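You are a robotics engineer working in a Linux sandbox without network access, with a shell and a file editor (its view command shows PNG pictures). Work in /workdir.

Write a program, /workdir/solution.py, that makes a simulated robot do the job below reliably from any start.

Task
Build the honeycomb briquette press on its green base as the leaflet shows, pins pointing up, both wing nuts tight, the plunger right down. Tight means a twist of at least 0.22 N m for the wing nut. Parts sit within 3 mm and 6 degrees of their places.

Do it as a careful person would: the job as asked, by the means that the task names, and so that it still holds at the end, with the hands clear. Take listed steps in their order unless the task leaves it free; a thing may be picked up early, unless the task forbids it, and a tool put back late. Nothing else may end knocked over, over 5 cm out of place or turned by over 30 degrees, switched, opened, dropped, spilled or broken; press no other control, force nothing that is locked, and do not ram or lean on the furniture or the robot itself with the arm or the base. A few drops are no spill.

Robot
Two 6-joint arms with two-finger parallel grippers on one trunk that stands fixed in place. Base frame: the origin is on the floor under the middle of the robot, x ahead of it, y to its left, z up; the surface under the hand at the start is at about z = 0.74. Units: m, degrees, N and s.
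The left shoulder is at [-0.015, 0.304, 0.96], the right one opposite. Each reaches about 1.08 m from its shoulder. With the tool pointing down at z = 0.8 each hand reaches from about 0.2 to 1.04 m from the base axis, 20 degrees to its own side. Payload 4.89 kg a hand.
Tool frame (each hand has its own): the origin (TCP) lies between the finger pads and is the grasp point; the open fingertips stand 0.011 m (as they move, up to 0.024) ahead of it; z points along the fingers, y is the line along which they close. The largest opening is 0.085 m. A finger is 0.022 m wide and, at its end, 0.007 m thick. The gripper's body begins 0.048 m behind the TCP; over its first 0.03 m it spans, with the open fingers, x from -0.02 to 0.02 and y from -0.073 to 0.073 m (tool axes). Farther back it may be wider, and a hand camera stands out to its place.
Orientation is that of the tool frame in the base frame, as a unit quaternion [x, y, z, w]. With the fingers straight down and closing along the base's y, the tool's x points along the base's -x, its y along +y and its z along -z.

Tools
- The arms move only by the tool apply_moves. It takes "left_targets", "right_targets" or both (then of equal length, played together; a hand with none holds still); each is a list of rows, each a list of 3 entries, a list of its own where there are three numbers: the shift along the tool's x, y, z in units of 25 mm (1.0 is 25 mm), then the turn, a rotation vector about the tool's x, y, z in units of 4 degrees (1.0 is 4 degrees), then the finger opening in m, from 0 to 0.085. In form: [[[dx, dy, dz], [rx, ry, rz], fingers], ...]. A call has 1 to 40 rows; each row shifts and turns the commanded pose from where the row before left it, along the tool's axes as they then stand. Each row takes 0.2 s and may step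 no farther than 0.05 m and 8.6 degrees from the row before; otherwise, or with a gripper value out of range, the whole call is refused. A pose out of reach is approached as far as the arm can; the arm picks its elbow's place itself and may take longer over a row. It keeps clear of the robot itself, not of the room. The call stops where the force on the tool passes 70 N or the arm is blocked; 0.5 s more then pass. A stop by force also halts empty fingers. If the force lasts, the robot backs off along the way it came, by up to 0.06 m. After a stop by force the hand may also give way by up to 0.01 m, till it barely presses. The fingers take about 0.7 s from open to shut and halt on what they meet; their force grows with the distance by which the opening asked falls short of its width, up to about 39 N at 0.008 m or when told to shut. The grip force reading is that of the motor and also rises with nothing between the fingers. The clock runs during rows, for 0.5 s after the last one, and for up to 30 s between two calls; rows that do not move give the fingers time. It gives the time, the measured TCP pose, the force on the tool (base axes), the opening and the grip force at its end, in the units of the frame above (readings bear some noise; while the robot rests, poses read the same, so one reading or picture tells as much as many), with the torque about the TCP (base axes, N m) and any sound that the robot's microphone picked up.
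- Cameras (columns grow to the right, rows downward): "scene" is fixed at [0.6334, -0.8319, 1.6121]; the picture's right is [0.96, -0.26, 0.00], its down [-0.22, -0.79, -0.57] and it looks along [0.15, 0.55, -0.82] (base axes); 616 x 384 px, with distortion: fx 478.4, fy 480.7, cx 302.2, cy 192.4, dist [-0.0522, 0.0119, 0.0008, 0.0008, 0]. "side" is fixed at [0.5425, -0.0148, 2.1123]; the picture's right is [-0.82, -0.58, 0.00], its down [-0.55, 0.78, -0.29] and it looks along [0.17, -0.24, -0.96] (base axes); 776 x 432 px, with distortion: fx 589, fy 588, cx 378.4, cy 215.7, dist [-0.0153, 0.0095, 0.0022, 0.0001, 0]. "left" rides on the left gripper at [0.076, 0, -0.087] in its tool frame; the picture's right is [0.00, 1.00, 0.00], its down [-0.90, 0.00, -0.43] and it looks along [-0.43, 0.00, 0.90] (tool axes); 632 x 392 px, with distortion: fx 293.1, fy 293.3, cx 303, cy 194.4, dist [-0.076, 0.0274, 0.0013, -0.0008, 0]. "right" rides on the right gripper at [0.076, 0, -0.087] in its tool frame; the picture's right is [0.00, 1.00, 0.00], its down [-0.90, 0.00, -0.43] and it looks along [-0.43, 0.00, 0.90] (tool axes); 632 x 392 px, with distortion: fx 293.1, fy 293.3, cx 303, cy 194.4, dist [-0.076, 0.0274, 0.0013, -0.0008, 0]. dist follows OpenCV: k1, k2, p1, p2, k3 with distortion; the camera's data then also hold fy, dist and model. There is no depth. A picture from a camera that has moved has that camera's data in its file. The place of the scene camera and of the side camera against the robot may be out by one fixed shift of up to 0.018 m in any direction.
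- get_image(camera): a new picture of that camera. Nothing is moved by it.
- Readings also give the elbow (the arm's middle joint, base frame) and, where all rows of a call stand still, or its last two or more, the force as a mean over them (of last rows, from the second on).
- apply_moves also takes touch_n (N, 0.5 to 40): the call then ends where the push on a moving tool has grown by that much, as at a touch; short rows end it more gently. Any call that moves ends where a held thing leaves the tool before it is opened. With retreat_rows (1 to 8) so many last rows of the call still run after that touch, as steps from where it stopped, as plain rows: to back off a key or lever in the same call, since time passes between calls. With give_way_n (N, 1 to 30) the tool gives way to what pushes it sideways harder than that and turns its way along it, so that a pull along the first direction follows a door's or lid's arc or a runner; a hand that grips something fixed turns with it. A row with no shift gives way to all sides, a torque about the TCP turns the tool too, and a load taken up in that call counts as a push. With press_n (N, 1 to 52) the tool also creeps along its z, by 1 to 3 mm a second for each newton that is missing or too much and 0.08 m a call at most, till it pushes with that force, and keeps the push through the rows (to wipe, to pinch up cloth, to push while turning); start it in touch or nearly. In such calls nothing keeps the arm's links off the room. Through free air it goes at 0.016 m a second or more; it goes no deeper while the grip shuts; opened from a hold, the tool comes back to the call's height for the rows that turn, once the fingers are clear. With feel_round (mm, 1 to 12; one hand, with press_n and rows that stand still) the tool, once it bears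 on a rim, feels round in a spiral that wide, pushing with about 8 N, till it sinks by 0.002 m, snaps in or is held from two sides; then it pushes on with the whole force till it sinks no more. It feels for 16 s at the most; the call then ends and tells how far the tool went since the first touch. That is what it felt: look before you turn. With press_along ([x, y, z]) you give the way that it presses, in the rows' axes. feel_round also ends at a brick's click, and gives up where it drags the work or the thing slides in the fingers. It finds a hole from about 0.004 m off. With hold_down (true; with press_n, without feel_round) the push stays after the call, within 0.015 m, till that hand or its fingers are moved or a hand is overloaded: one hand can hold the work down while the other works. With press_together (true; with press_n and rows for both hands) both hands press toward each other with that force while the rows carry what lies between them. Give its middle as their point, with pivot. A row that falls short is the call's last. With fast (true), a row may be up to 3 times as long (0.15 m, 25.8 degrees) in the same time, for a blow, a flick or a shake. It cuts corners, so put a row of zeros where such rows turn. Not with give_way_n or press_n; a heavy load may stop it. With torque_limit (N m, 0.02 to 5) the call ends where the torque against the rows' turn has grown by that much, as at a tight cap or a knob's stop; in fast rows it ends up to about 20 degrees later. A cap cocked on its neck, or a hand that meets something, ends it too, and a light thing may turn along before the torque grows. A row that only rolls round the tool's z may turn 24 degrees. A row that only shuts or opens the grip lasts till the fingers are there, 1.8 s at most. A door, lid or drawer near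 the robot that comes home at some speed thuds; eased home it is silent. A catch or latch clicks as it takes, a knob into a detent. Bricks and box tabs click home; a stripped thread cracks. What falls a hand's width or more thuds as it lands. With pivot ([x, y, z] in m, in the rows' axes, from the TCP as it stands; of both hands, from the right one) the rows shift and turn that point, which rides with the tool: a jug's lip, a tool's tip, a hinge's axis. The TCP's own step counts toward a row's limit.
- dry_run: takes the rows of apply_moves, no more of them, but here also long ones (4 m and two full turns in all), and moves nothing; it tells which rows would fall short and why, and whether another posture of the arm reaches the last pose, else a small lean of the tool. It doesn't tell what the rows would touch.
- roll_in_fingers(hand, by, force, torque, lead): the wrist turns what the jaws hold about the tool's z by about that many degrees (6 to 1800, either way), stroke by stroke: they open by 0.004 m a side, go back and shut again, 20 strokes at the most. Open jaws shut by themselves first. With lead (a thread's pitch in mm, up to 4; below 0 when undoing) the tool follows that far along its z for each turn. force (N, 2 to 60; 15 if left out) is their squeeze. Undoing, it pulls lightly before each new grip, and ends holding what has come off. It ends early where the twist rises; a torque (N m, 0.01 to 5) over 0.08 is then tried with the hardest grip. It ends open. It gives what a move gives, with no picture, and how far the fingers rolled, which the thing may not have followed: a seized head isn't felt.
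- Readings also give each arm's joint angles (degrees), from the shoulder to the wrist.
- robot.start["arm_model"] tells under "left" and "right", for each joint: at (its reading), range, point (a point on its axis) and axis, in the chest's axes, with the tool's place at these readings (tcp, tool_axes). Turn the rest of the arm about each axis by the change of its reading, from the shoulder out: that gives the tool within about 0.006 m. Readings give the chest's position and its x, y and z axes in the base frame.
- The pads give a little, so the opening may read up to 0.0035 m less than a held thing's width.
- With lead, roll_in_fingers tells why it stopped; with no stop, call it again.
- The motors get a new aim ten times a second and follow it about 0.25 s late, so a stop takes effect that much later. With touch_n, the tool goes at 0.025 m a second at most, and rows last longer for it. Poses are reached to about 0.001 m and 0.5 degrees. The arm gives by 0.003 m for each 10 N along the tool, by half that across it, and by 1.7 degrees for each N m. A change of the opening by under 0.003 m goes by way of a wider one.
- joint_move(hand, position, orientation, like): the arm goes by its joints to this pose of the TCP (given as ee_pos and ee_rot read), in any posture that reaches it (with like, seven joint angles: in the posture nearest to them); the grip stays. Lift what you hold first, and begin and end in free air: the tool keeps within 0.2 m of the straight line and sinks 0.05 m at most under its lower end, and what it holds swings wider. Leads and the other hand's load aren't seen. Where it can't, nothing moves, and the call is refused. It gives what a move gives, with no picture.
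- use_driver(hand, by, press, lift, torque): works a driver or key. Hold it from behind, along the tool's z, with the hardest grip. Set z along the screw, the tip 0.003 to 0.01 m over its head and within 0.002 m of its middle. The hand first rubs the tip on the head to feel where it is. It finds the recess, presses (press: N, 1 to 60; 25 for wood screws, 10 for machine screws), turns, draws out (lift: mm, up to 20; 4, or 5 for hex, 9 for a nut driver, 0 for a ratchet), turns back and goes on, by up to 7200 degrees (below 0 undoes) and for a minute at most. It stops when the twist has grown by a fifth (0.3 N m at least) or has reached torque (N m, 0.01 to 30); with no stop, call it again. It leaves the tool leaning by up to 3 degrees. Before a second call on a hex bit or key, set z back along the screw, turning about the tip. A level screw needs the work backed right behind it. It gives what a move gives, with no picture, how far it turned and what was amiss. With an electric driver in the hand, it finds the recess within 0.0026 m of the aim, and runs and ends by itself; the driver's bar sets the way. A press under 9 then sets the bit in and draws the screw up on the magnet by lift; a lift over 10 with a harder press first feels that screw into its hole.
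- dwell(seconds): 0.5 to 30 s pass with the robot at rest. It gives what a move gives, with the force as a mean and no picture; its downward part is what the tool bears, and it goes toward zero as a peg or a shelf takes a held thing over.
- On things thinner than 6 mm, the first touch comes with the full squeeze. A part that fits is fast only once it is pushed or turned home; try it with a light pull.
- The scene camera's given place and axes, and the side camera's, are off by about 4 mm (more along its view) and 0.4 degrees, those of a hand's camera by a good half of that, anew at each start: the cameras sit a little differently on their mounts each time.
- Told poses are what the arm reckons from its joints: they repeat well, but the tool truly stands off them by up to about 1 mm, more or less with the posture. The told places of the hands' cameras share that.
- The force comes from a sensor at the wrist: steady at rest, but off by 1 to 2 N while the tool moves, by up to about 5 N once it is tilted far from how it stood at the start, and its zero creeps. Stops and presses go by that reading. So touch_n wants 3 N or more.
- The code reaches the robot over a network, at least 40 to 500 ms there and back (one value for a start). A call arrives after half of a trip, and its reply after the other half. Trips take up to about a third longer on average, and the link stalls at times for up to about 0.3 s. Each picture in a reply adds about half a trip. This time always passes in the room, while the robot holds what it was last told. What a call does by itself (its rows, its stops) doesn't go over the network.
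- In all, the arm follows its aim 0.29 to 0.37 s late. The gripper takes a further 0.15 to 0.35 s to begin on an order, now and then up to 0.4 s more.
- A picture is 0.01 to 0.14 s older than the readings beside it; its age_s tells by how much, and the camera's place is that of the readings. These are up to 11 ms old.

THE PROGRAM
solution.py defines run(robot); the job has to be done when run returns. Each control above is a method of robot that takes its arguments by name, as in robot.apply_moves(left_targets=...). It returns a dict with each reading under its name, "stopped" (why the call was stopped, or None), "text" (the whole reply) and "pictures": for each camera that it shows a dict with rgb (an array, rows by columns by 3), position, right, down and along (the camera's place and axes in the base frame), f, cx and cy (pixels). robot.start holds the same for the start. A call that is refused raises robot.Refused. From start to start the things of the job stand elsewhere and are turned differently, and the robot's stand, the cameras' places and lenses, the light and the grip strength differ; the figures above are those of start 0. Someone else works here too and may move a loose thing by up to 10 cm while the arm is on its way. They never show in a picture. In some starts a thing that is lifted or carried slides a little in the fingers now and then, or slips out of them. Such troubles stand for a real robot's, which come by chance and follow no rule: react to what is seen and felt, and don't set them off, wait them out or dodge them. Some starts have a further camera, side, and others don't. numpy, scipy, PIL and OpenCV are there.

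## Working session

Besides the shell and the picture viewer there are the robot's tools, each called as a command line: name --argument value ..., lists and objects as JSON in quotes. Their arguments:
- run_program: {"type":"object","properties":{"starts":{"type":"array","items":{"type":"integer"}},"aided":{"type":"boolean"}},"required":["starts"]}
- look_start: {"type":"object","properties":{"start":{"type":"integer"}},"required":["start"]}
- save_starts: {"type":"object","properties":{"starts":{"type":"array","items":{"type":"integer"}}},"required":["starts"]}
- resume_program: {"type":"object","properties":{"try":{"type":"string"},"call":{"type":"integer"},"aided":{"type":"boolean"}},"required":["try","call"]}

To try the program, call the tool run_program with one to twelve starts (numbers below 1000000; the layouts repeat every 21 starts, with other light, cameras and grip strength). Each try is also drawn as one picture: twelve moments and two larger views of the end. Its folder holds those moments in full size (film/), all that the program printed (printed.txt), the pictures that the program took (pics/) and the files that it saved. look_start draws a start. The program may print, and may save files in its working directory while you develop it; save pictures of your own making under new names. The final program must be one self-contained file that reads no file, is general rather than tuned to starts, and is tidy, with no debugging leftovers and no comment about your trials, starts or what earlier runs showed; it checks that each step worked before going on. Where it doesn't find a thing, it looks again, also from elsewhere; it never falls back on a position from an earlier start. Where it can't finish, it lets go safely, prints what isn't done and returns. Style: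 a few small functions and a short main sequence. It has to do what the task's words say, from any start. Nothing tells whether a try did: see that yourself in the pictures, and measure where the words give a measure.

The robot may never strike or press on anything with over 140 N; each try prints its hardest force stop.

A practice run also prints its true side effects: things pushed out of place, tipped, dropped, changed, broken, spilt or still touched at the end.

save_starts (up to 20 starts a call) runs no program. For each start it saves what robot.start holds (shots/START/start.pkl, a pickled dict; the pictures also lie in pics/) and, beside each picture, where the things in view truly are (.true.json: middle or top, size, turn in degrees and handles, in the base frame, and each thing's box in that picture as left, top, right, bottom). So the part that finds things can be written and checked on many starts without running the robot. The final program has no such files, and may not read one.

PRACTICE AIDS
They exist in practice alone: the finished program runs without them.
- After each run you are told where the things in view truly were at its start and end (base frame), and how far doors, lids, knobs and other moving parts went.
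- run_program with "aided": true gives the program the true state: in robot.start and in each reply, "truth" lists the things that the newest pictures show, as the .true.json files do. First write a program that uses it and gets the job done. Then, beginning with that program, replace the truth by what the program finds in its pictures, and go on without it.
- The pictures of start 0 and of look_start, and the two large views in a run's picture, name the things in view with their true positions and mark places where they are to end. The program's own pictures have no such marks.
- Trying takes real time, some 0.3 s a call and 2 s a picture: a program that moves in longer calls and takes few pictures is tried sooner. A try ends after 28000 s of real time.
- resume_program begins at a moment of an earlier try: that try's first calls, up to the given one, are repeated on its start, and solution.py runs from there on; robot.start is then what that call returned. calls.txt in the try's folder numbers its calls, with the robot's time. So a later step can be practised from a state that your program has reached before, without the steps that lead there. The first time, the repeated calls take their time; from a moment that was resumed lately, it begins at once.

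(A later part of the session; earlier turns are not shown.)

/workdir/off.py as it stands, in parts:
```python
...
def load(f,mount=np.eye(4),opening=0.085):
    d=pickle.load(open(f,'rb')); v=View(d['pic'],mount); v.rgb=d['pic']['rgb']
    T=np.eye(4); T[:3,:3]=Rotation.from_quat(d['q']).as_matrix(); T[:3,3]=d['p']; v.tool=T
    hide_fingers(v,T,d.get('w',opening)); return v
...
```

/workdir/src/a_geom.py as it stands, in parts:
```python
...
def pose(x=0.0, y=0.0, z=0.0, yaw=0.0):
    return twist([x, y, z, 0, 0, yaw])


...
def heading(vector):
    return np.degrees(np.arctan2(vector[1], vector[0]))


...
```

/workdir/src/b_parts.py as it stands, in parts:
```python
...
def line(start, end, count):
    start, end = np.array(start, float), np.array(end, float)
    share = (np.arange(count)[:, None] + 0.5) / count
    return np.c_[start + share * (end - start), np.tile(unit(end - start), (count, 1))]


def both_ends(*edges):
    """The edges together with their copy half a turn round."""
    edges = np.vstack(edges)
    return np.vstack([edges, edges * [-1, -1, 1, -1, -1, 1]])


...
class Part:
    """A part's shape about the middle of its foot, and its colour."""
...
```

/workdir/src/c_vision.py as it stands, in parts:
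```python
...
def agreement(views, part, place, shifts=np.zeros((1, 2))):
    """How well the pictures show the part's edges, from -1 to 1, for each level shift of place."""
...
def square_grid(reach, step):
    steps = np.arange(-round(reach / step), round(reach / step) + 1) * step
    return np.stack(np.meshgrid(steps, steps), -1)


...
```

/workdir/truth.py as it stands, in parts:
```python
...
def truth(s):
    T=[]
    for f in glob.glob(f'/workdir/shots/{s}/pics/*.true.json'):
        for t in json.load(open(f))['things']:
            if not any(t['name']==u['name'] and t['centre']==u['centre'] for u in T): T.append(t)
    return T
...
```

```bash
cd /workdir && grep -v '^  #' runs/016_start1/log.txt | cut -c1-260; echo ------; grep -v '^  #' runs/016_start13/log.txt | cut -c1-260
```

```text
base [ 0.8485 -0.3395  0.7615  0.      0.     45.0716] [ 0.     -0.0021  0.0051 -0.1576  0.1114  0.0531] [0.8345]
spot lifting plate 0.708685510342395 [  0.9283  -0.1216   0.7535   0.       0.     -44.978 ]
spot barrel 0.723643155280257 [  0.6241  -0.4081   0.7395   0.       0.     -41.7741]
spot collar 0.8285043112650992 [ 1.0726 -0.2671  0.7395  0.      0.      0.1529]
spot plunger 0.7960398005720194 [  0.8012  -0.5497   0.7395   0.       0.     -27.4092]
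spot wing nut 0.6843536000308619 [  0.8908  -0.4098   0.7395   0.       0.     -58.7922]
spot wing nut 0.5462569489253651 [ 0.9485 -0.3331  0.7395  0.      0.     36.7199]
rack 0.35605162 [array([ 0.6491, -0.2849]), array([ 0.7999, -0.166 ])]
take wing nut [  0.8908  -0.4098   0.7395   0.       0.     -58.7922] margin 0.0150 lean 0 way [0.021 0.    0.016 0.    0.    0.   ]
relook wing nut [0.6234] [-0.1 0.2 -0.0 | 0.0 0.0 0.2]
easiest wing nut [  0.9111  -0.4476   0.7416   0.       0.     -44.9284] margin 0.0150 roll -33
route wing nut foot 0.779 3
in hand wing nut [0.61 0.52 0.08 0.08] [-0.1 -0.1 0.0 | 0.0 -0.0 -0.0] w 0.0044 grip [0.02063, 0.0008, 0.03957, 0.15228, 179.85582, -0.33274]
lowered [0.1 -0.2 -2.2 | -0.0 0.1 -0.0] [0.1 0.1 1. ] [-0.01 -0.03 -0.01]
placed wing nut [0.5478] [-0.0 -0.4 -2.6 | 0.6 -1.1 0.7]
take wing nut [ 0.9485 -0.3331  0.7395  0.      0.     36.7199] margin 0.0013 lean 0 way [  0.      -0.007    0.0155   0.       0.     -90.    ]
relook wing nut [0.3919] [0.5 0.2 0.0 | 0.0 0.0 0.5]
easiest wing nut [   0.7277   -0.3073    0.7416   -0.       -0.     -134.9284] margin 0.0150 roll 136
route wing nut foot 0.802 25
in hand wing nut [0.27 0.46 0.44 0.09] [0.5 0.1 4.7 | 0.0 -0.5 0.1] w 0.036 grip [0.00763, -0.00016, 0.03839, -127.47311, -127.03418, 0.39855]
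lowered [-0.8 0.2 -1.8 | 0.1 -0.1 -0.2] [0.7 0.6 0.3] [-0.11  0.05  0.01]
placed wing nut [0.5878] [-0.6 -0.0 -1.3 | -0.5 -0.2 -0.4]
take lifting plate [  0.9283  -0.1216   0.7535   0.       0.     135.022 ] margin 0.0027 lean 0 way [0.066 0.    0.001 0.    0.    0.   ]
relook lifting plate [0.9088] [-0.3 -0.3 0.0 | 0.0 0.0 0.0]
easiest lifting plate [ 0.8485 -0.3395  0.7615  0.      0.     45.0716] margin 0.0025 roll 46
route lifting plate foot 0.809 13
in hand lifting plate [0.87 0.75 0.27 0.22] [-0.2 0.5 0.6 | -0.1 -0.4 -0.1] w 0.032 grip [0.06616, -0.0002, 0.02447, 0.04539, -179.9561, 0.16631]
lowered [-0.0 -0.5 2.1 | 0.1 0.3 0.3] [0.9 0.4 1.4] [-0.11  0.13  0.06]
placed lifting plate [0.8561] [-0.5 -0.6 5.0 | 0.3 2.6 0.0]
spot lifting plate [0.87 0.87 0.72 0.6 ] 0.87 [ 0.8487 -0.3404  0.7655 -2.1289  3.5481 45.0816] tilt 4 -> [ 0.8488 -0.3402  0.7615  0.      0.     45.1597]
review [np.float64(0.73), np.float64(0.84), np.float64(0.82), np.float64(0.75), np.float64(0.31), np.float64(0.38), np.float64(0.69), np.float64(0.63), np.float64(0.6), np.float64(0.58), np.float64(0.52), np.float64(0.46), np.float64(0.4)]
take pin [ 0.7504 -0.2059  0.7455  0.      0.     38.8338] margin 0.0142 lean 0 way [0.    0.    0.061 0.    0.    0.   ]
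relook pin [0.529] [0.1 0.2 0.0 | 0.0 0.0 -0.2]
easiest pin [  0.8755  -0.3467   0.7475   0.       0.     -14.9284] margin 0.0150 roll -11
route pin foot 0.783 9
in hand pin [0.41 0.19 0.25 0.23] [0.4 0.7 -0.0 | 0.3 -0.6 -0.0] w 0.012 grip [0.00028, -8e-05, 0.08542, 0.0144, 180.0, 0.0]
lowered [0.2 0.4 -0.1 | 0.1 -0.0 -0.1] [0.5 0.  0.7] [-0.01 -0.02  0.01]
placed pin [0.3533] [-0.7 0.2 0.2 | -0.1 0.0 0.0]
take pin [ 0.7255 -0.226   0.7455  0.      0.     38.2546] margin 0.0142 lean 0 way [0.    0.    0.061 0.    0.    0.   ]
relook pin [0.491] [-0.0 -0.1 0.0 | 0.0 0.0 0.6]
easiest pin [  0.8558  -0.3665   0.7475   0.       0.     -74.9284] margin -0.0004 roll -69
route pin foot 0.783 16
TROUBLE pin it slipped out of the fingers
LOST pin [  0.8103  -0.318    0.7855  -0.1624  -0.14   -35.6409]
spot pin [0.53 0.36 0.34 0.26] 0.46 [  0.7729  -0.2764   0.7398   0.4162  -0.6359 -36.3081] tilt 1 -> [ 0.7719 -0.2767  0.7395  0.      0.      2.0916]
take pin [  0.7719  -0.2767   0.7395   0.       0.     137.0916] margin 0.0150 lean 0 way [0.    0.    0.061 0.    0.    0.   ]
relook pin [0.5904] [-0.1 0.1 0.0 | 0.0 0.0 0.1]
easiest pin [  0.8558  -0.3665   0.7475   0.       0.     -74.9284] margin -0.0005 roll -69
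route pin foot 0.783 28
in hand pin [0.54 0.26 0.32 0.36] [0.1 0.5 -0.1 | 0.1 -0.7 -0.0] w 0.0116 grip [-0.00033, -0.00042, 0.08502, 0.34101, 179.91562, 0.33503]
lowered [0.3 0.6 -0.1 | 0.4 -0.1 -0.1] [-0.1  0.   1.1] [-0.06 -0.07 -0.01]
placed pin [0.6402] [0.1 0.7 0.5 | 0.1 -0.6 0.1]
take pin [ 0.7754 -0.1859  0.7455  0.      0.     39.296 ] margin 0.0144 lean 0 way [0.    0.    0.061 0.    0.    0.   ]
relook pin [0.4709] [0.1 -0.0 0.0 | 0.0 0.0 0.0]
easiest pin [  0.8683  -0.3196   0.7475   0.       0.     -74.9284] margin 0.0098 roll -73
route pin foot 0.783 16
in hand pin [0.59 0.25 0.33 0.33] [0.1 0.9 -0.1 | 0.2 -0.5 -0.0] w 0.012 grip [0.0003, -0.00087, 0.08491, -0.05691, -179.84461, -0.6774]
lowered [-0.6 0.3 0.1 | -0.2 0.1 0.1] [ 0.1 -0.3  0.6] [0.03 0.03 0.  ]
placed pin [0.7114] [0.1 0.5 0.5 | -0.1 -0.6 0.0]
take pin [   0.7006   -0.246     0.7455   -0.       -0.     -141.9212] margin 0.0143 lean 0 way [0.    0.    0.061 0.    0.    0.   ]
relook pin [0.6243] [-0.2 0.4 0.0 | 0.0 0.0 -0.0]
easiest pin [  0.8287  -0.3593   0.7475   0.       0.     -14.9284] margin 0.0097 roll -10
route pin foot 0.783 17
TROUBLE pin it slipped out of the fingers
LOST pin [  0.7645  -0.3019   0.784   -0.0115   0.2267 -78.3359]
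spot pin [0.44 0.31 0.27 0.26] 0.46 [  0.7331  -0.2657   0.7449 -79.9034  44.928  -27.8334] tilt 90 -> [  0.7331  -0.2657   0.7449 -79.9034  44.928  -27.8334]
GIVE UP the hand cannot get at the pin
------
base [ 0.8134 -0.3748  0.7623  0.      0.     44.8254] [ 0.0039  0.0015  0.0025 -0.3541 -0.0727 -0.0165] [0.82]
spot lifting plate 0.7540829107990168 [  0.8676  -0.1664   0.7543   0.       0.     -43.0253]
spot barrel 0.6917788061753788 [  0.5873  -0.4595   0.7403   0.       0.     -51.9301]
spot collar 0.8622205779541265 [ 1.0084 -0.3036  0.7403  0.      0.      0.2436]
spot plunger 0.7191745700052307 [ 0.7758 -0.6264  0.7403  0.      0.     82.5926]
spot wing nut 0.6460317531185564 [ 0.9691 -0.4885  0.7403  0.      0.     86.4355]
spot wing nut 0.6459340133112954 [  0.9397  -0.4088   0.7403   0.       0.     -23.4147]
rack 0.30640808 [array([ 0.5822, -0.327 ]), array([ 0.7566, -0.2466])]
take lifting plate [  0.8676  -0.1664   0.7543   0.       0.     -43.0253] margin 0.0027 lean 0 way [0.066 0.    0.001 0.    0.    0.   ]
relook lifting plate [0.909] [-0.9 0.6 0.0 | 0.0 0.0 0.0]
easiest lifting plate [ 0.8134 -0.3748  0.7623  0.      0.     44.8254] margin 0.0016 roll 48
route lifting plate foot 0.849 12
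in hand lifting plate [0.88 0.75 0.26 0.25] [0.6 -0.3 0.3 | 0.1 -0.4 0.1] w 0.032 grip [0.06585, 0.00023, 0.02371, 0.14334, 179.91566, 0.33489]
lowered [-0.6 -0.0 2.8 | 0.1 0.5 0.1] [-0.3  0.6  0.9] [-0.13  0.02  0.04]
placed lifting plate [0.8597] [-0.8 -0.1 4.8 | 0.1 2.4 0.2]
spot lifting plate [0.89 0.89 0.75 0.6 ] 0.87 [   0.8138   -0.3757    0.7664   -3.3483   -4.7264 -134.8077] tilt 5 -> [ 0.8138 -0.3754  0.7623  0.      0.     44.9619]
review [np.float64(0.75), np.float64(0.79), np.float64(0.86), np.float64(0.72), np.float64(0.39), np.float64(0.39), np.float64(0.11), np.float64(0.65), np.float64(0.54), np.float64(0.45), np.float64(0.43), np.float64(0.42), np.float64(0.39)]
spot pin [0.19 0.18 0.17 0.17] 0.54 [  0.432   -0.5044   0.7442  92.8758  13.67   -80.3816] tilt 84 -> [  0.432   -0.5044   0.7442  92.8758  13.67   -80.3816]
take pin [ 0.7566 -0.247   0.7463  0.      0.     25.8265] margin 0.0143 lean 0 way [0.    0.    0.061 0.    0.    0.   ]
relook pin [0.497] [-0.9 0.3 0.0 | 0.0 0.0 1.0]
easiest pin [  0.8404  -0.3821   0.7483   0.       0.     -15.1746] margin 0.0150 roll -8
route pin foot 0.784 8
in hand pin [0.37 0.25 0.25 0.19] [-0.6 -0.4 -0.2 | -0.4 -0.7 0.0] w 0.0121 grip [0.00057, 0.00038, 0.08462, 0.39692, 179.99956, 0.0]
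lowered [0.5 0.3 0.4 | -0.1 -0.2 -0.2] [-0.2  0.2  1.3] [-0.06 -0.04  0.  ]
placed pin [0.3002] [-0.1 -0.0 -0.2 | -0.2 -0.3 -0.2]
take pin [ 0.7275 -0.2605  0.7463  0.      0.     25.8017] margin 0.0142 lean 0 way [0.    0.    0.061 0.    0.    0.   ]
relook pin [0.4792] [-0.5 -0.0 0.0 | 0.0 0.0 1.0]
easiest pin [  0.8206  -0.4019   0.7483   0.       0.     -75.1746] margin -0.0003 roll -66
route pin foot 0.784 14
in hand pin [0.56 0.28 0.3  0.27] [0.2 0.9 0.1 | 0.0 -0.7 0.0] w 0.0121 grip [-0.00022, -0.00064, 0.08492, 0.04157, 179.80355, 0.25831]
lowered [-0.4 -0.0 0.1 | -0.2 0.2 0.3] [0.2 0.5 0.7] [-0.09  0.01  0.02]
placed pin [0.6391] [0.7 0.4 -0.1 | -0.0 -0.9 0.0]
take pin [ 0.6986 -0.2741  0.7463  0.      0.     25.2198] margin 0.0142 lean 0 way [0.    0.    0.061 0.    0.    0.   ]
relook pin [0.4866] [-0.5 -0.1 0.0 | 0.0 0.0 0.1]
easiest pin [ 0.8333 -0.355   0.7483  0.      0.     44.8254] margin 0.0001 roll 50
route pin foot 0.784 8
in hand pin [0.48 0.36 0.37 0.35] [0.5 -0.5 0.1 | 0.0 -0.6 0.0] w 0.0121 grip [0.00061, 0.00065, 0.08462, 0.09755, 179.92378, -0.52647]
lowered [-0.2 -0.1 -0.2 | -0.2 0.2 -0.1] [-0.7  0.1  0.5] [-0.01 -0.09  0.04]
placed pin [0.4007] [-0.5 -0.2 1.3 | -0.0 0.8 -0.1]
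take pin [ 0.6696 -0.2876  0.7463  0.      0.     25.7161] margin 0.0142 lean 0 way [0.    0.    0.061 0.    0.    0.   ]
relook pin [0.4656] [-0.7 -0.4 0.0 | 0.0 0.0 0.2]
easiest pin [  0.8134  -0.3748   0.7483   0.       0.     -75.1746] margin -0.0002 roll -69
route pin foot 0.784 14
in hand pin [0.61 0.41 0.44 0.41] [0.4 -0.3 -0.0 | -0.2 -0.7 -0.0] w 0.0116 grip [-0.00015, 0.00049, 0.08432, 0.21635, 179.99987, 0.0]
lowered [-0.6 0.5 0.1 | 0.0 0.2 -0.1] [-0.2 -0.3  1.3] [ 0.   -0.09  0.01]
placed pin [0.6829] [0.3 -0.1 0.1 | -0.1 -0.8 0.2]
take pin [ 0.6407 -0.3013  0.7463  0.      0.     24.2035] margin 0.0143 lean 0 way [0.    0.    0.061 0.    0.    0.   ]
relook pin [0.4457] [-0.7 -0.3 0.0 | 0.0 0.0 0.1]
easiest pin [  0.7935  -0.3945   0.7483   0.       0.     -15.1746] margin -0.0007 roll -7
route pin foot 0.784 9
in hand pin [0.26 0.2  0.21 0.21] [-0.4 -0.6 -0.0 | -0.2 2.0 -0.0] w 0.0121 grip [1e-05, 0.00051, 0.08452, 0.17577, 179.97567, -0.17588]
lowered [1.6 -0.2 -6.5 | 0.1 -0.0 0.1] [-2.9 -0.3 13.9] [-0.06  0.01  0.  ]
placed pin [0.0805] [0.0 -1.0 0.2 | -0.2 0.2 0.1]
spot pin [0.27 0.27 0.26 0.26] 0.77 [ 0.6588 -0.3458  0.7444  4.1758 93.2705 62.2726] tilt 87 -> [ 0.6588 -0.3458  0.7444  4.1758 93.2705 62.2726]
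take pin [   0.6588   -0.3458    0.7444 -103.3058  -37.4707 -110.0149] margin -0.0007 lean 4 way [-0.005  0.     0.025  0.    90.     0.   ]
relook pin [0.4866] [0.0 0.0 0.0 | -0.0 -0.0 0.0]
TROUBLE pin the fingers met something
spot pin [0.27 0.26 0.25 0.24] 0.77 [ 0.6602 -0.3474  0.7506 35.7963 99.497  87.0815] tilt 92 -> [ 0.6602 -0.3474  0.7506 35.7963 99.497  87.0815]
take pin [   0.6602   -0.3474    0.7506 -106.9424  -34.1558 -101.7525] margin -0.0010 lean 47 way [ 0.0028  0.      0.025   0.     45.      0.    ]
relook pin [0.0232] [-0.0 0.0 -0.0 | -0.0 0.0 0.0]
TROUBLE pin the fingers met something
spot pin [0.27 0.26 0.26 0.23] 0.76 [  0.6612  -0.3486   0.7522  91.728   87.1839 120.0166] tilt 93 -> [  0.6612  -0.3486   0.7522  91.728   87.1839 120.0166]
take pin [   0.6612   -0.3486    0.7522 -107.0819  -25.7972  -94.1689] margin 0.0039 lean 13 way [-0.005  0.     0.025  0.    90.     0.   ]
relook pin [0.4428] [0.0 -0.0 0.0 | -0.0 0.0 0.0]
TROUBLE pin the fingers met something
spot pin [0.33 0.28 0.28 0.27] 0.76 [   0.6617   -0.3487    0.7544 -102.9163   11.9511  -62.6868] tilt 96 -> [   0.6617   -0.3487    0.7544 -102.9163   11.9511  -62.6868]
take pin [   0.6617   -0.3487    0.7544 -109.9887  -31.2818  -92.8007] margin 0.0034 lean 11 way [-0.005  0.     0.025  0.    90.     0.   ]
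relook pin [0.3767] [0.0 0.0 0.0 | -0.0 -0.0 0.0]
TROUBLE pin the fingers met something
spot pin [0.28 0.27 0.27 0.27] 0.77 [  0.659   -0.3457   0.7456 -94.6359  12.4607 -71.9031] tilt 87 -> [  0.659   -0.3457   0.7456 -94.6359  12.4607 -71.9031]
take pin [   0.659    -0.3457    0.7456 -103.0937  -27.622  -104.0968] margin -0.0005 lean 43 way [ 0.0028  0.      0.025   0.     45.      0.    ]
relook pin [0.3607] [0.0 0.0 0.0 | -0.0 0.0 0.0]
TROUBLE pin the fingers met something
spot pin [0.28 0.28 0.27 0.26] 0.77 [  0.6611  -0.3481   0.7529  94.5677  85.5633 121.0581] tilt 93 -> [  0.6611  -0.3481   0.7529  94.5677  85.5633 121.0581]
take pin [   0.6611   -0.3481    0.7529 -107.1002  -23.0351  -92.8012] margin 0.0035 lean 15 way [-0.005  0.     0.025  0.    90.     0.   ]
relook pin [0.4598] [0.0 0.0 0.0 | 0.0 -0.0 -0.0]
TROUBLE pin the fingers met something
spot pin [0.28 0.27 0.27 0.26] 0.78 [  0.6595  -0.3472   0.7484  91.5167  83.335  122.6354] tilt 90 -> [  0.6595  -0.3472   0.7484  91.5167  83.335  122.6354]
take pin [   0.6595   -0.3472    0.7484 -105.621   -38.0696 -105.8148] margin 0.0005 lean 1 way [-0.005  0.     0.025  0.    90.     0.   ]
relook pin [0.4407] [0.0 0.0 0.0 | 0.0 -0.0 -0.0]
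TROUBLE pin the fingers met something
spot pin [0.28 0.27 0.26 0.26] 0.77 [  0.6606  -0.3477   0.7509  88.4282  88.5231 118.3256] tilt 93 -> [  0.6606  -0.3477   0.7509  88.4282  88.5231 118.3256]
take pin [   0.6606   -0.3477    0.7509 -107.3374  -28.8227  -96.227 ] margin -0.0007 lean 49 way [ 0.0028  0.      0.025   0.     45.      0.    ]
relook pin [0.1218] [0.0 0.0 0.0 | 0.0 0.0 0.0]
TROUBLE pin the fingers met something
spot pin [0.26 0.26 0.25 0.25] 0.77 [  0.6594  -0.347    0.7482 -95.0034  19.9466 -61.0399] tilt 91 -> [  0.6594  -0.347    0.7482 -95.0034  19.9466 -61.0399]
take pin [   0.6594   -0.347     0.7482 -106.0122  -34.7374 -102.9922] margin 0.0010 lean 2 way [-0.005  0.     0.025  0.    90.     0.   ]
relook pin [0.3663] [-0.0 -0.0 0.0 | 0.0 0.0 -0.0]
TROUBLE pin the fingers met something
GIVE UP the pin could not be set in place
```

View /workdir/runs/016_start1/film.png

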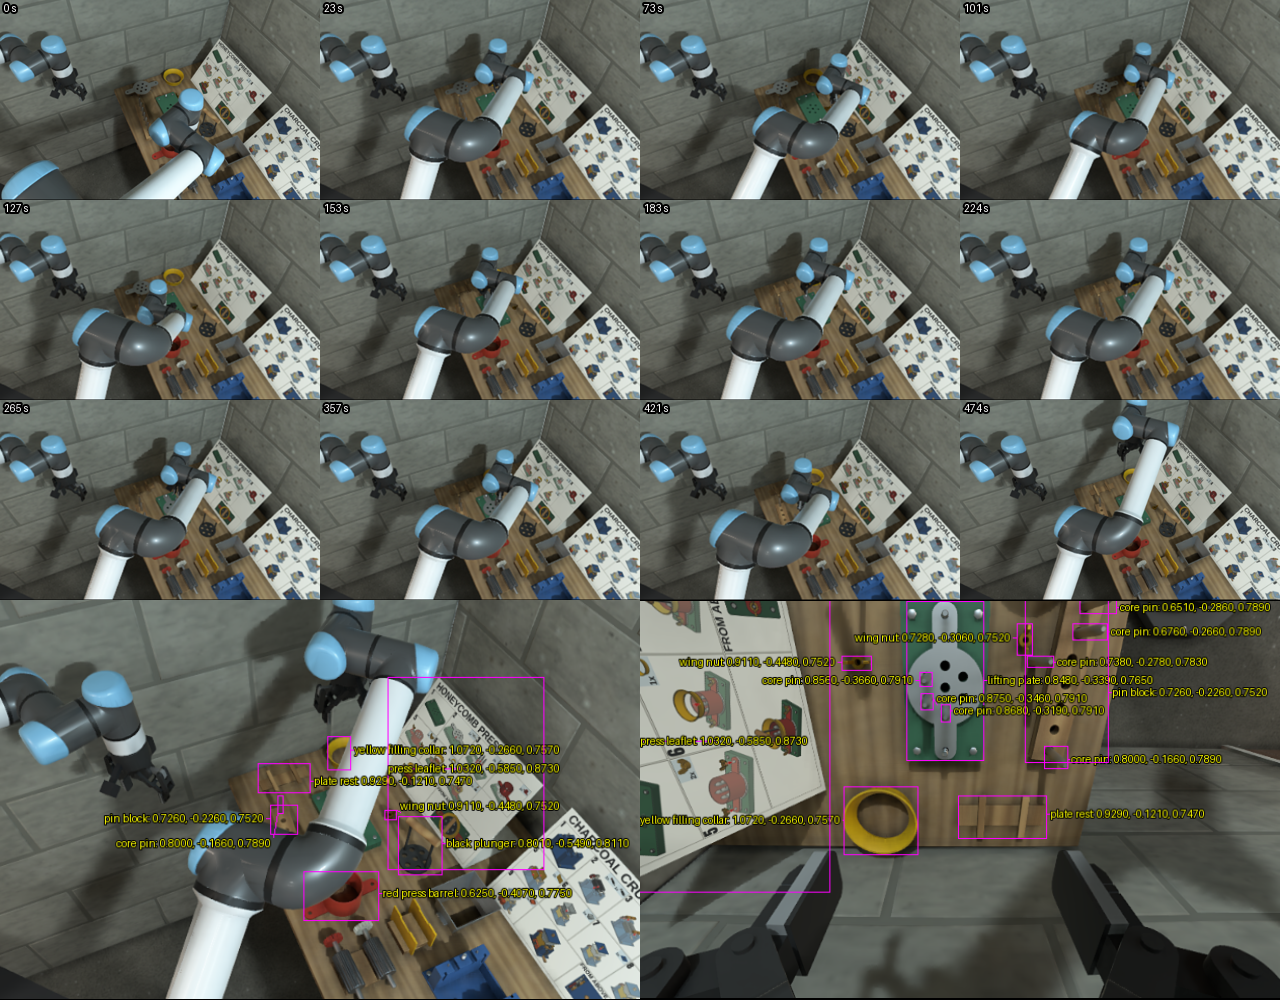

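```bash
cd /workdir && grep -n -A32 'take pin \[ 0.6407' runs/016_start13/log.txt | cut -c1-250; grep -A14 'take pin \[   0.6588' runs/016_start13/log.txt | cut -c1-250
```

```text
198:take pin [ 0.6407 -0.3013  0.7463  0.      0.     24.2035] margin 0.0143 lean 0 way [0.    0.    0.061 0.    0.    0.   ]
199-  #152 apply 18  t345.3 [0.6402, -0.3011, 0.8724] F [-1.0, -0.3, 0.4] T [0.03, -0.13, 0.01] w 0.026 0.0 q6 -25.7 
200-  #153 apply 2  t346.5 [0.64, -0.301, 0.869] F [-0.5, 0.0, 0.7] T [-0.02, -0.05, 0.01] w 0.026 0.0 q6 -25.6 
201-  #154 apply 2  t347.6 [0.6399, -0.3011, 0.865] F [-0.2, 0.0, 0.5] T [0.0, -0.03, 0.01] w 0.026 0.0 q6 -25.6 
202-  #155 apply 2  t348.8 [0.6411, -0.3013, 0.8614] F [-0.4, -0.4, 0.7] T [0.03, -0.05, 0.01] w 0.026 0.1 q6 -25.7 
203-  #156 picture
204-relook pin [0.4457] [-0.7 -0.3 0.0 | 0.0 0.0 0.1]
205-  #157 apply 9 {'touch_n': 8} t351.7 [0.6404, -0.3022, 0.8306] F [-0.3, 0.2, 0.3] T [-0.04, -0.04, 0.02] w 0.026 0.1 q6 -25.7 
206-  #158 apply 2  t353.5 [0.6404, -0.3021, 0.8308] F [-0.5, 0.1, 0.3] T [-0.04, -0.07, 0.01] w 0.0121 23.3 q6 -25.7 
207-easiest pin [  0.7935  -0.3945   0.7483   0.       0.     -15.1746] margin -0.0007 roll -7
208-  #159 apply 5  t355.2 [0.6404, -0.3021, 0.8458] F [-0.4, -0.4, -0.6] T [0.06, -0.05, 0.0] w 0.0121 23.8 q6 -25.7 
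209-route pin foot 0.784 9
210-  #160 apply 11  t358.2 [0.7935, -0.3942, 0.869] F [-0.7, 0.0, -0.5] T [-0.03, -0.11, -0.01] w 0.0121 23.9 q6 6.7 
211-  #161 picture
212-in hand pin [0.26 0.2  0.21 0.21] [-0.4 -0.6 -0.0 | -0.2 2.0 -0.0] w 0.0121 grip [1e-05, 0.00051, 0.08452, 0.17577, 179.97567, -0.17588]
213-  #162 apply 2  t359.8 [0.7933, -0.3939, 0.8656] F [-0.5, 0.3, -0.4] T [-0.06, -0.06, 0.01] w 0.0121 23.7 q6 6.9 
214-  #163 apply 2  t360.9 [0.7935, -0.3941, 0.8626] F [-0.3, -0.1, 3.1] T [-0.01, -0.07, 0.0] w 0.0121 23.8 q6 6.9 
215-  #164 apply 2  t362.1 [0.7941, -0.3939, 0.8626] F [-1.2, -0.5, 14.4] T [0.05, 0.0, 0.0] w 0.0121 23.7 q6 6.7 
216-  #165 apply 37 {'touch_n': 6} t370.3 [0.7947, -0.395, 0.8263] F [-2.9, -0.3, 13.9] T [-0.06, 0.01, 0.0] w 0.0121 23.5 q6 6.7 
217-lowered [1.6 -0.2 -6.5 | 0.1 -0.0 0.1] [-2.9 -0.3 13.9] [-0.06  0.01  0.  ]
218-  #166 apply 2  t372.5 [0.7951, -0.395, 0.8262] F [-0.6, 0.1, -0.6] T [-0.04, -0.07, 0.01] w 0.0156 0.1 q6 6.6 
219-  #167 apply 6  t374.4 [0.7927, -0.394, 0.8695] F [0.0, 0.1, -0.1] T [-0.04, -0.01, 0.0] w 0.0156 0.1 q6 6.7 
220-  #168 picture
221-placed pin [0.0805] [0.0 -1.0 0.2 | -0.2 0.2 0.1]
222-  #169 apply 11  t377.7 [0.8418, -0.4028, 1.0117] F [-0.7, -0.5, 0.2] T [0.05, -0.11, 0.01] w 0.0852 0.1 q6 36.2 
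223-  #170 picture
224-  #171 apply 15  t381.8 [0.7849, -0.4028, 1.0123] F [0.0, 0.3, 0.1] T [-0.06, -0.02, 0.03] w 0.0852 0.1 q6 125.8 
225-  #172 picture
226-  #173 apply 7  t384.2 [0.8133, -0.3748, 0.925] F [-0.3, -0.2, 0.7] T [0.03, -0.07, 0.02] w 0.0852 0.0 q6 128.3 
227-  #174 picture
228-  #175 apply 15  t388.4 [0.8133, -0.3745, 0.9249] F [-0.5, 0.0, -0.1] T [-0.02, -0.07, 0.02] w 0.0852 0.2 q6 38.5 
229-  #176 picture
230-  #177 apply 15  t392.4 [0.8132, -0.3743, 0.9249] F [-0.2, 0.0, 0.1] T [-0.02, -0.04, 0.01] w 0.0852 0.0 q6 -51.7 
take pin [   0.6588   -0.3458    0.7444 -103.3058  -37.4707 -110.0149] margin -0.0007 lean 4 way [-0.005  0.     0.025  0.    90.     0.   ]
  #185 apply 30  t433.0 [0.6755, -0.3297, 0.8065] F [-0.5, 0.4, 0.1] T [-0.06, -0.07, 0.03] w 0.026 0.0 q6 139.3 
  #186 apply 2  t434.1 [0.6754, -0.3298, 0.8026] F [-0.6, 0.0, 0.1] T [-0.02, -0.08, 0.03] w 0.026 0.0 q6 139.3 
  #187 apply 2  t435.3 [0.6758, -0.3299, 0.7984] F [-0.1, 0.0, 0.1] T [-0.01, -0.04, 0.01] w 0.026 0.1 q6 139.3 
  #188 apply 2  t436.4 [0.6756, -0.3299, 0.7942] F [-0.3, 0.0, 0.1] T [-0.02, -0.04, 0.03] w 0.026 0.0 q6 139.3 
  #189 picture
relook pin [0.4866] [0.0 0.0 0.0 | -0.0 -0.0 0.0]
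  #190 apply 9 {'touch_n': 8} t438.3 [0.6756, -0.3301, 0.7886] F [-0.2, 0.1, 0.8] T [-0.04, -0.07, 0.02] w 0.0257 0.1 q6 139.3 stopped in row 4 (right hand): TOUCH
TROUBLE pin the fingers met something
  #191 apply 2  t439.5 [0.6756, -0.3301, 0.7886] F [-0.2, 0.2, 0.5] T [-0.04, -0.04, 0.02] w 0.026 0.0 q6 139.3 
  #192 apply 7  t441.7 [0.6721, -0.3291, 0.8379] F [0.5, -0.4, -0.6] T [0.05, 0.08, 0.02] w 0.026 0.0 q6 139.4 
  #193 apply 21  t446.7 [0.8418, -0.4027, 1.0127] F [-0.2, 0.1, 0.2] T [-0.03, -0.03, 0.01] w 0.0852 0.1 q6 36.4 
  #194 picture
  #195 apply 15  t450.7 [0.7845, -0.4034, 1.0125] F [0.6, 0.1, 0.3] T [-0.03, 0.09, 0.02] w 0.0852 0.1 q6 125.8 
  #196 picture
```

```bash
cd /workdir && grep -v '^  #' runs/016_start5/log.txt | cut -c1-200 | sed 's/np.float64//g' | grep -v -E '^(easiest|route|relook)' | tail -62; cat show.py sv.py zoom.py
```

```text
lowered [-0.3 0.2 0.2 | 0.0 0.2 -0.0] [-0.2  0.4  0.3] [-0.09 -0.03  0.03]
placed pin [0.6861] [-0.3 0.4 0.4 | 0.2 -0.4 0.2]
take pin [ 0.7466 -0.1512  0.7478  0.      0.     45.816 ] margin 0.0145 lean 0 way [0.    0.    0.061 0.    0.    0.   ]
in hand pin [0.48 0.14 0.3  0.31] [-0.3 1.1 -0.3 | 0.4 -0.7 -0.0] w 0.012 grip [-0.00071, -0.00081, 0.08552, -0.22867, -179.95505, -0.16572]
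lowered [-0.2 -0.1 0.3 | -0.2 -0.0 0.1] [-0.1  0.2  1. ] [-0.08 -0.04  0.01]
placed pin [0.3225] [-0.4 0.2 0.5 | 0.0 -0.5 0.2]
take pin [   0.6571   -0.2426    0.7478   -0.       -0.     -134.7617] margin 0.0142 lean 0 way [0.    0.    0.061 0.    0.    0.   ]
TROUBLE pin it slipped out of the fingers
LOST pin [  0.8249  -0.3267   0.786   -0.047    0.2075 -29.0169]
spot pin [0.53 0.44 0.43 0.35] 0.5 [  0.8337  -0.4886   0.7437 -12.1811  15.0573  81.0518] tilt 18 -> [ 0.7705 -0.301   0.7418  0.      0.      1.7853]
take pin [  0.7705  -0.301    0.7418   0.       0.     136.7853] margin 0.0150 lean 0 way [0.    0.    0.061 0.    0.    0.   ]
in hand pin [0.57 0.33 0.31 0.37] [-0.4 -0.1 -0.3 | -0.0 -0.6 0.0] w 0.012 grip [-0.00015, 0.00059, 0.08522, -0.38927, -179.85117, 0.10205]
lowered [0.0 0.7 0.5 | 0.2 0.0 -0.3] [0.4 0.6 1.2] [-0.1   0.    0.02]
placed pin [0.6298] [-0.6 -0.3 0.5 | -0.1 -0.2 0.2]
take pin [  0.7688  -0.1279   0.7478   0.       0.     107.2638] margin 0.0150 lean 0 way [0.    0.    0.061 0.    0.    0.   ]
in hand pin [0.48 0.32 0.26 0.31] [-0.7 1.0 -0.4 | 0.4 -0.5 -0.0] w 0.012 grip [0.00021, -0.00053, 0.08482, 0.2019, -179.90747, -0.1066]
lowered [-0.5 0.2 0.2 | -0.0 0.3 0.0] [0.9 0.2 0.9] [-0.05  0.02  0.02]
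placed pin [0.3745] [0.2 0.5 0.0 | 0.2 -0.5 0.0]
take pin [  0.6346  -0.2653   0.7478   0.       0.     136.4855] margin 0.0150 lean 0 way [0.    0.    0.061 0.    0.    0.   ]
in hand pin [0.59 0.42 0.36 0.4 ] [-0.4 0.2 -0.2 | 0.1 -0.8 0.0] w 0.012 grip [0.00021, 0.00051, 0.08512, 0.04837, -179.95716, 0.16693]
lowered [0.2 0.6 0.4 | 0.1 -0.1 0.2] [0.5 0.5 0.4] [-0.12  0.03  0.  ]
placed pin [0.7033] [-0.1 0.5 0.6 | 0.1 -0.5 0.1]
review [(0.61), (0.82), (0.85), (0.75), (0.46), (0.36), (0.51), (0.43), (0.4), (0.39), (0.
take barrel [  0.6593  -0.4251   0.7418   0.       0.     -48.3599] margin 0.0150 lean 0 way [0.     0.0462 0.05   0.     0.     0.    ]
TROUBLE barrel it slipped out of the fingers
LOST barrel [  0.6972  -0.4177   0.8527  -0.3439  -0.0393 -28.7295]
spot barrel [0.77 0.2  0.19] 0.75 [  0.6767  -0.4177   0.7391  -0.6415  -0.9194 -51.9569] tilt 1 -> [  0.6777  -0.4174   0.7418   0.       0.     -52.5543]
take barrel [  0.6777  -0.4174   0.7418   0.       0.     -52.5543] margin 0.0150 lean 0 way [0.     0.0462 0.05   0.     0.     0.    ]
in hand barrel [0.71 0.52 0.28 0.24] [0.3 0.1 -0.3 | -0.5 -0.2 0.3] w 0.004 grip [3e-05, -0.04618, 0.07368, -0.49216, -179.8966, -0.0798]
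lowered [-0.2 -0.3 0.9 | -0.2 -0.1 -0.3] [-0.5  0.3 -3.2] [ 0.12  0.08 -0.01]
placed barrel [0.7888] [0.4 -0.4 -0.5 | -0.2 -0.2 0.0]
plunger gap -0.00098745544270408
take plunger [  0.8311  -0.5308   0.7418   0.       0.     125.4543] margin 0.0150 lean 0 way [ 0.     0.     0.117  0.     0.    90.   ]
TROUBLE plunger it slipped out of the fingers
LOST plunger [  0.7575  -0.5087   0.8475  -0.0149   0.1143 154.304 ]
spot plunger [0.7  0.24 0.07 0.07] 0.68 [ 0.9389 -0.5336  0.7677 52.7915 27.1146 34.3316] tilt 58 -> [  0.7658  -0.515    0.7418   0.       0.     -29.5482]
take plunger [  0.7658  -0.515    0.7418   0.       0.     150.4518] margin 0.0150 lean 0 way [ 0.     0.     0.117  0.     0.    90.   ]
in hand plunger [0.66 0.52 0.41 0.3 ] [0.0 0.2 -0.2 | 0.2 -0.2 0.1] w 0.0216 grip [7e-05, 0.00027, 0.14132, -127.31426, 127.01304, -0.44]
lowered [-1.0 0.1 0.1 | 0.3 0.1 0.2] [-0.2  0.3 -2.5] [-0.07 -0.11  0.02]
placed plunger [0.487] [0.1 -0.5 -0.6 | -0.5 -0.2 0.3]
take wing nut [   0.9372   -0.428     0.7439   -0.       -0.     -105.091 ] margin 0.0095 lean 0 way [0.     0.     0.0165 0.     0.     0.    ]
in hand wing nut [0.4  0.26 0.1  0.12] [0.7 -0.3 0.0 | -0.0 -0.1 -0.0] w 0.0043 grip [-2e-05, 0.00027, 0.03995, 0.6589, 179.81636, 0.21782]
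lowered [0.4 -0.1 17.2 | -0.2 -0.1 0.2] [0.1 0.3 1. ] [-0.07 -0.01  0.01]
felt [-1.6 0.6 10.0 | -0.1 0.0 0.2] [ 0.8 -0.2  1.7]
lowered [-1.4 0.4 9.9 | -0.1 0.0 0.2] [-0.1  0.3  1.2] [-0.06  0.02  0.02]
tight 12 dz 2.3
placed wing nut [0.4713] [0.4 0.4 -1.3 | -0.3 0.5 0.4]
take wing nut [   0.9315   -0.5021    0.7418   -0.       -0.     -138.6751] margin 0.0148 lean 0 way [0.     0.     0.0165 0.     0.     0.    ]
in hand wing nut [0.38 0.3  0.21 0.17] [1.6 -0.2 0.0 | 0.0 -0.3 -0.0] w 0.0043 grip [-0.00012, 0.00018, 0.04072, -0.17247, 179.89214, 0.06119]
lowered [0.6 0.1 17.0 | -0.1 -0.2 -0.2] [0.2 0.2 1. ] [-0.06  0.02  0.03]
felt [-1.2 0.4 9.1 | 0.6 -0.7 -0.1] [0.7 0.9 0.8]
lowered [-1.2 -0.0 9.0 | -0.2 -0.2 -0.2] [0.2 0.5 0.9] [-0.1   0.03  0.01]
tight 12 dz 2.2
placed wing nut [0.4981] [1.2 0.1 -2.1 | 0.8 -1.1 0.3]
take collar [  1.0714  -0.2871   0.7418   0.       0.     120.151 ] margin 0.0139 lean 28 way [  0.       0.0515   0.018  -28.       0.       0.    ]
in hand collar [0.66 0.41 0.14 0.05] [-0.6 -0.6 0.6 | -0.6 -0.4 -0.2] w 0.0056 grip [0.0001, -0.03687, 0.06435, 0.33371, -174.67421, 43.38956]
lowered [0.6 0.2 -0.1 | -0.5 -0.2 0.2] [ 2.4 -2.2  3. ] [ 0.42  0.22 -0.05]
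placed collar [0.8358] [0.8 -1.4 -2.0 | -0.1 -0.2 0.0]
take plunger [   0.6593   -0.4251    0.7418   -0.       -0.     -155.7034] margin 0.0150 lean 0 way [ 0.     0.     0.117  0.     0.    90.   ]
in hand plunger [0.62 0.52 0.35 0.21] [0.3 -0.4 0.0 | -0.1 -0.1 0.4] w 0.0216 grip [-0.00086, 0.00071, 0.14091, -127.00575, 127.51772, -0.17585]
lowered [0.4 0.3 0.1 | 0.1 -0.1 -0.3] [ 0.   0.2 -1.7] [0.   0.08 0.04]
placed plunger [0.495] [-0.0 0.2 -0.4 | 0.2 0.0 -0.2]
import sys,pickle,cv2,numpy as np
from off import tile
d=sys.argv[1]; ims=[]
for n in sys.argv[2:]:
    im=pickle.load(open(f'/workdir/runs/{d}/p%03d.pkl'%int(n),'rb'))['pic']['rgb'][:,:,::-1]
    im=(255*(im/255.)**0.75).astype(np.uint8).copy(); cv2.putText(im,n,(4,16),0,0.6,(0,255,255),1); ims.append(im)
tile(ims,'/workdir/v/a.png',min(3,len(ims)),632,392)
import sys,glob,pickle,cv2,numpy as np
from off import tile
ims=[]; k=int(sys.argv[1])
for d in sys.argv[2:]:
    f=sorted(glob.glob(f'runs/{d}/p*.pkl'))[-8+k]
    im=pickle.load(open(f,'rb'))['pic']['rgb'][:,:,::-1]; im=(255*(im/255.)**0.75).astype(np.uint8).copy(); cv2.putText(im,d,(4,16),0,0.6,(0,255,255),1); ims.append(im)
tile(ims,'v/a.png',min(3,len(ims)),632,392)
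import sys,pickle,cv2,numpy as np
from off import tile
d=sys.argv[1]; x0,y0,x1,y1=map(int,sys.argv[2].split(',')); ims=[]
for n in sys.argv[3:]:
    im=pickle.load(open(f'/workdir/runs/{d}/p%03d.pkl'%int(n),'rb'))['pic']['rgb'][y0:y1,x0:x1,::-1]
    s=400/im.shape[1]; im=cv2.resize((255*(im/255.)**0.7).astype(np.uint8),None,fx=s,fy=s,interpolation=cv2.INTER_CUBIC); cv2.putText(im,n,(4,16),0,0.6,(0,255,255),1); ims.append(im)
tile(ims,'/workdir/v/a.png',min(4,len(ims)),400,ims[0].shape[0])
```

```bash
cd /workdir && python3 show.py 016_start13 156 161 168 174 176 189
```

```text
(no output)
```

View /workdir/v/a.png

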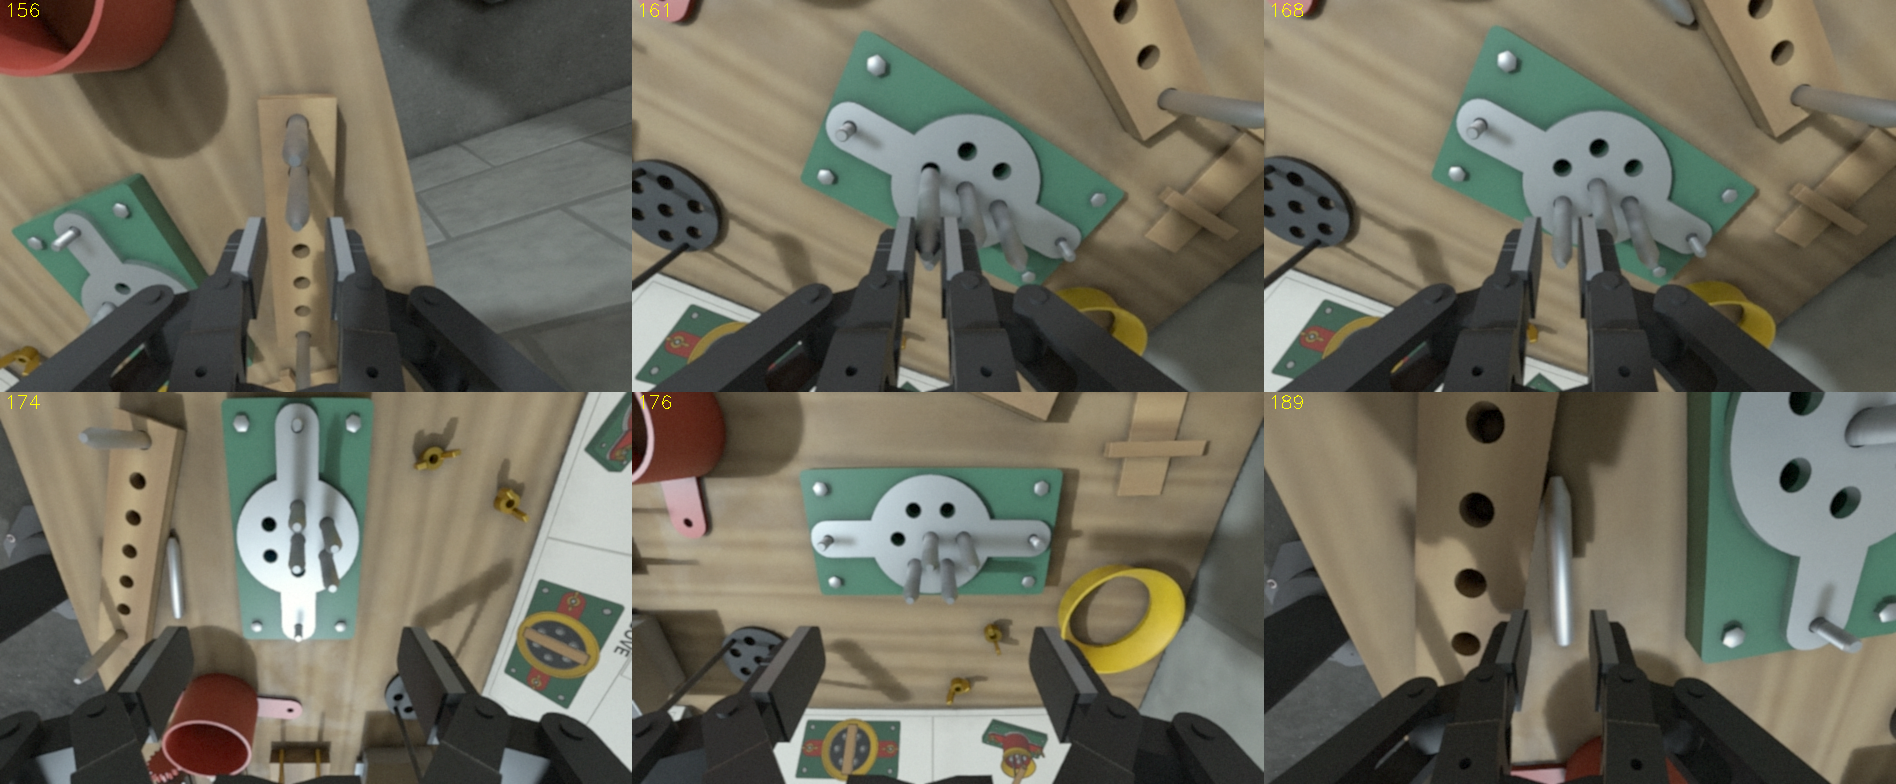

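```bash
cd /workdir && cat truth.py; python3 -c "
from truth import truth
for S in (0,1,13):
  for t in truth(S):
    if t['name'] in ('pin block','plate rest','press leaflet','lifting plate') : print(S,{k:v for k,v in t.items() if k!='box'})
"; cat t8.py; ls runs | tr '\n' ' '
```

```text
import json,glob
def truth(s):
    T=[]
    for f in glob.glob(f'/workdir/shots/{s}/pics/*.true.json'):
        for t in json.load(open(f))['things']:
            if not any(t['name']==u['name'] and t['centre']==u['centre'] for u in T): T.append(t)
    return T
if __name__=='__main__':
    names=set()
    for s in range(20):
        T=truth(s); names|={t['name'] for t in T}
    print(names)
    for n in ['lifting plate','red press barrel','yellow filling collar','black plunger','wing nut']:
        print(n)
        for s in range(20):
            print('  ',s,[(t['centre'],t['yaw'],t['tilt']) for t in truth(s) if t['name']==n])
    for s in range(20):
        P=sorted([(t['centre'],t['yaw']) for t in truth(s) if t['name']=='core pin'])
        print(s,len(P),P[0],P[-1])
0 {'name': 'lifting plate', 'centre': [0.904, -0.194, 0.757], 'size': [0.206, 0.103, 0.006], 'yaw': -49.0, 'tilt': 0, 'foot_top_z': [0.754, 0.76]}
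1 {'name': 'lifting plate', 'centre': [0.929, -0.121, 0.757], 'size': [0.206, 0.103, 0.006], 'yaw': -45.0, 'tilt': 0, 'foot_top_z': [0.754, 0.76]}
13 {'name': 'lifting plate', 'centre': [0.867, -0.166, 0.757], 'size': [0.206, 0.103, 0.006], 'yaw': -43.0, 'tilt': 0, 'foot_top_z': [0.754, 0.76]}
from off import *
import re,sys
def cases(d,what):
    L=open(f'runs/{d}/log.txt').read().split('\n'); out=[]
    for k,l in enumerate(L):
        if l.startswith(what):
            j=k
            while 'picture' not in L[j]: j-=1
            f=f'runs/{d}/p%03d.pkl'%int(re.search(r'#(\d+)',L[j]).group(1)); v=load(f,pickle.load(open(f,'rb'))['mount'])
            if 'hand' in what: pl=v.tool@twist(np.array(eval(l.split('grip')[1])))
            else:
                while not L[j].startswith('take'): j-=1
                pl=twist(np.array(re.findall(r'-?[\d.]+(?:e-?\d+)?',L[j].split(']')[0]),float))
            out.append((v,pl))
    return out
if __name__=='__main__':
    ims=[]
    for d,ks in (('015_start2',(0,2)),('015_start3',(0,3)),('015_start13',(0,2))):
        for k in ks:
            v,pl=cases(d,'relook pin')[k]; ims.append(draw(v,[(PIN,pl)],z=4,pad=22))
    for d,ks in (('015_start2',(0,2)),('015_start3',(0,3)),('015_start13',(0,2))):
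        for k in ks:
            v,pl=cases(d,'in hand pin')[k]; ims.append(draw(v,[(replace(PIN,sunk=0),pl)],z=4,pad=22))
    tile(ims,'v/a.png',6,290,560)
002_start0 003_start0 004_start0 005_start0 005_start1 005_start10 005_start11 005_start2 005_start3 005_start4 005_start5 005_start6 005_start7 005_start8 005_start9 006_start0 007_start0 008_start0 009_start0 010_start0 011_start0 012_start0 013_start0 014_start0 014_start1 014_start13 014_start17 014_start5 014_start7 015_start13 015_start2 015_start3 015_start4 015_start8 015_start9 016_start1 016_start13 016_start5 
```

```bash
cd /workdir && cat > r1.py <<'E'
from off import *
import sys
# draw a guessed rack outline on the first survey
def first(d):
    fs=sorted(glob.glob(f'runs/{d}/p*.pkl')); m=[pickle.load(open(f,'rb'))['mount'] for f in fs[:10]][-1]
    return [load(f,m) for f in fs[:8]]
def rack(L,W,H):
    return Part('rack',np.vstack([both_ends(line([-L,W,H],[L,W,H],24),line([L,-W,H],[L,W,H],8))]),180)
if __name__=='__main__':
  for d,S in (('016_start13',13),('016_start1',1),('016_start5',5)):
    V=first(d); P=np.array([t['centre'] for t in truth(S) if t['name']=='core pin']); P=P[P[:,0].argsort()]
    print(len(P)); pl=pose(*(P[0]+P[-1])[:2]/2,0.74,heading(P[-1]-P[0]))
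    best=[]
    for L in np.arange(0.105,0.13,0.001):
        for W in np.arange(0.014,0.028,0.001):
            best.append((agreement(V,rack(L,W,0.024),pl,square_grid(0.001,0.001).reshape(-1,2)).max(),L,W))
    print(sorted(best)[::-1][:4])
E
python3 r1.py
```

```text
7
[(np.float64(0.5036727344220445), np.float64(0.112), np.float64(0.023999999999999994)), (np.float64(0.4974936985086028), np.float64(0.113), np.float64(0.023999999999999994)), (np.float64(0.4957467541701467), np.float64(0.114), np.float64(0.023999999999999994)), (np.float64(0.4942200231533708), np.float64(0.111), np.float64(0.023999999999999994))]
7
[(np.float64(0.39955216631940077), np.float64(0.112), np.float64(0.023999999999999994)), (np.float64(0.39433951277937757), np.float64(0.111), np.float64(0.023999999999999994)), (np.float64(0.3837575960312859), np.float64(0.113), np.float64(0.023999999999999994)), (np.float64(0.38072896687160745), np.float64(0.11), np.float64(0.023999999999999994))]
7
[(np.float64(0.5445591944482239), np.float64(0.113), np.float64(0.02499999999999999)), (np.float64(0.5400885500924485), np.float64(0.112), np.float64(0.02499999999999999)), (np.float64(0.5314208996303363), np.float64(0.113), np.float64(0.023999999999999994)), (np.float64(0.5294553605921051), np.float64(0.112), np.float64(0.023999999999999994))]
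```

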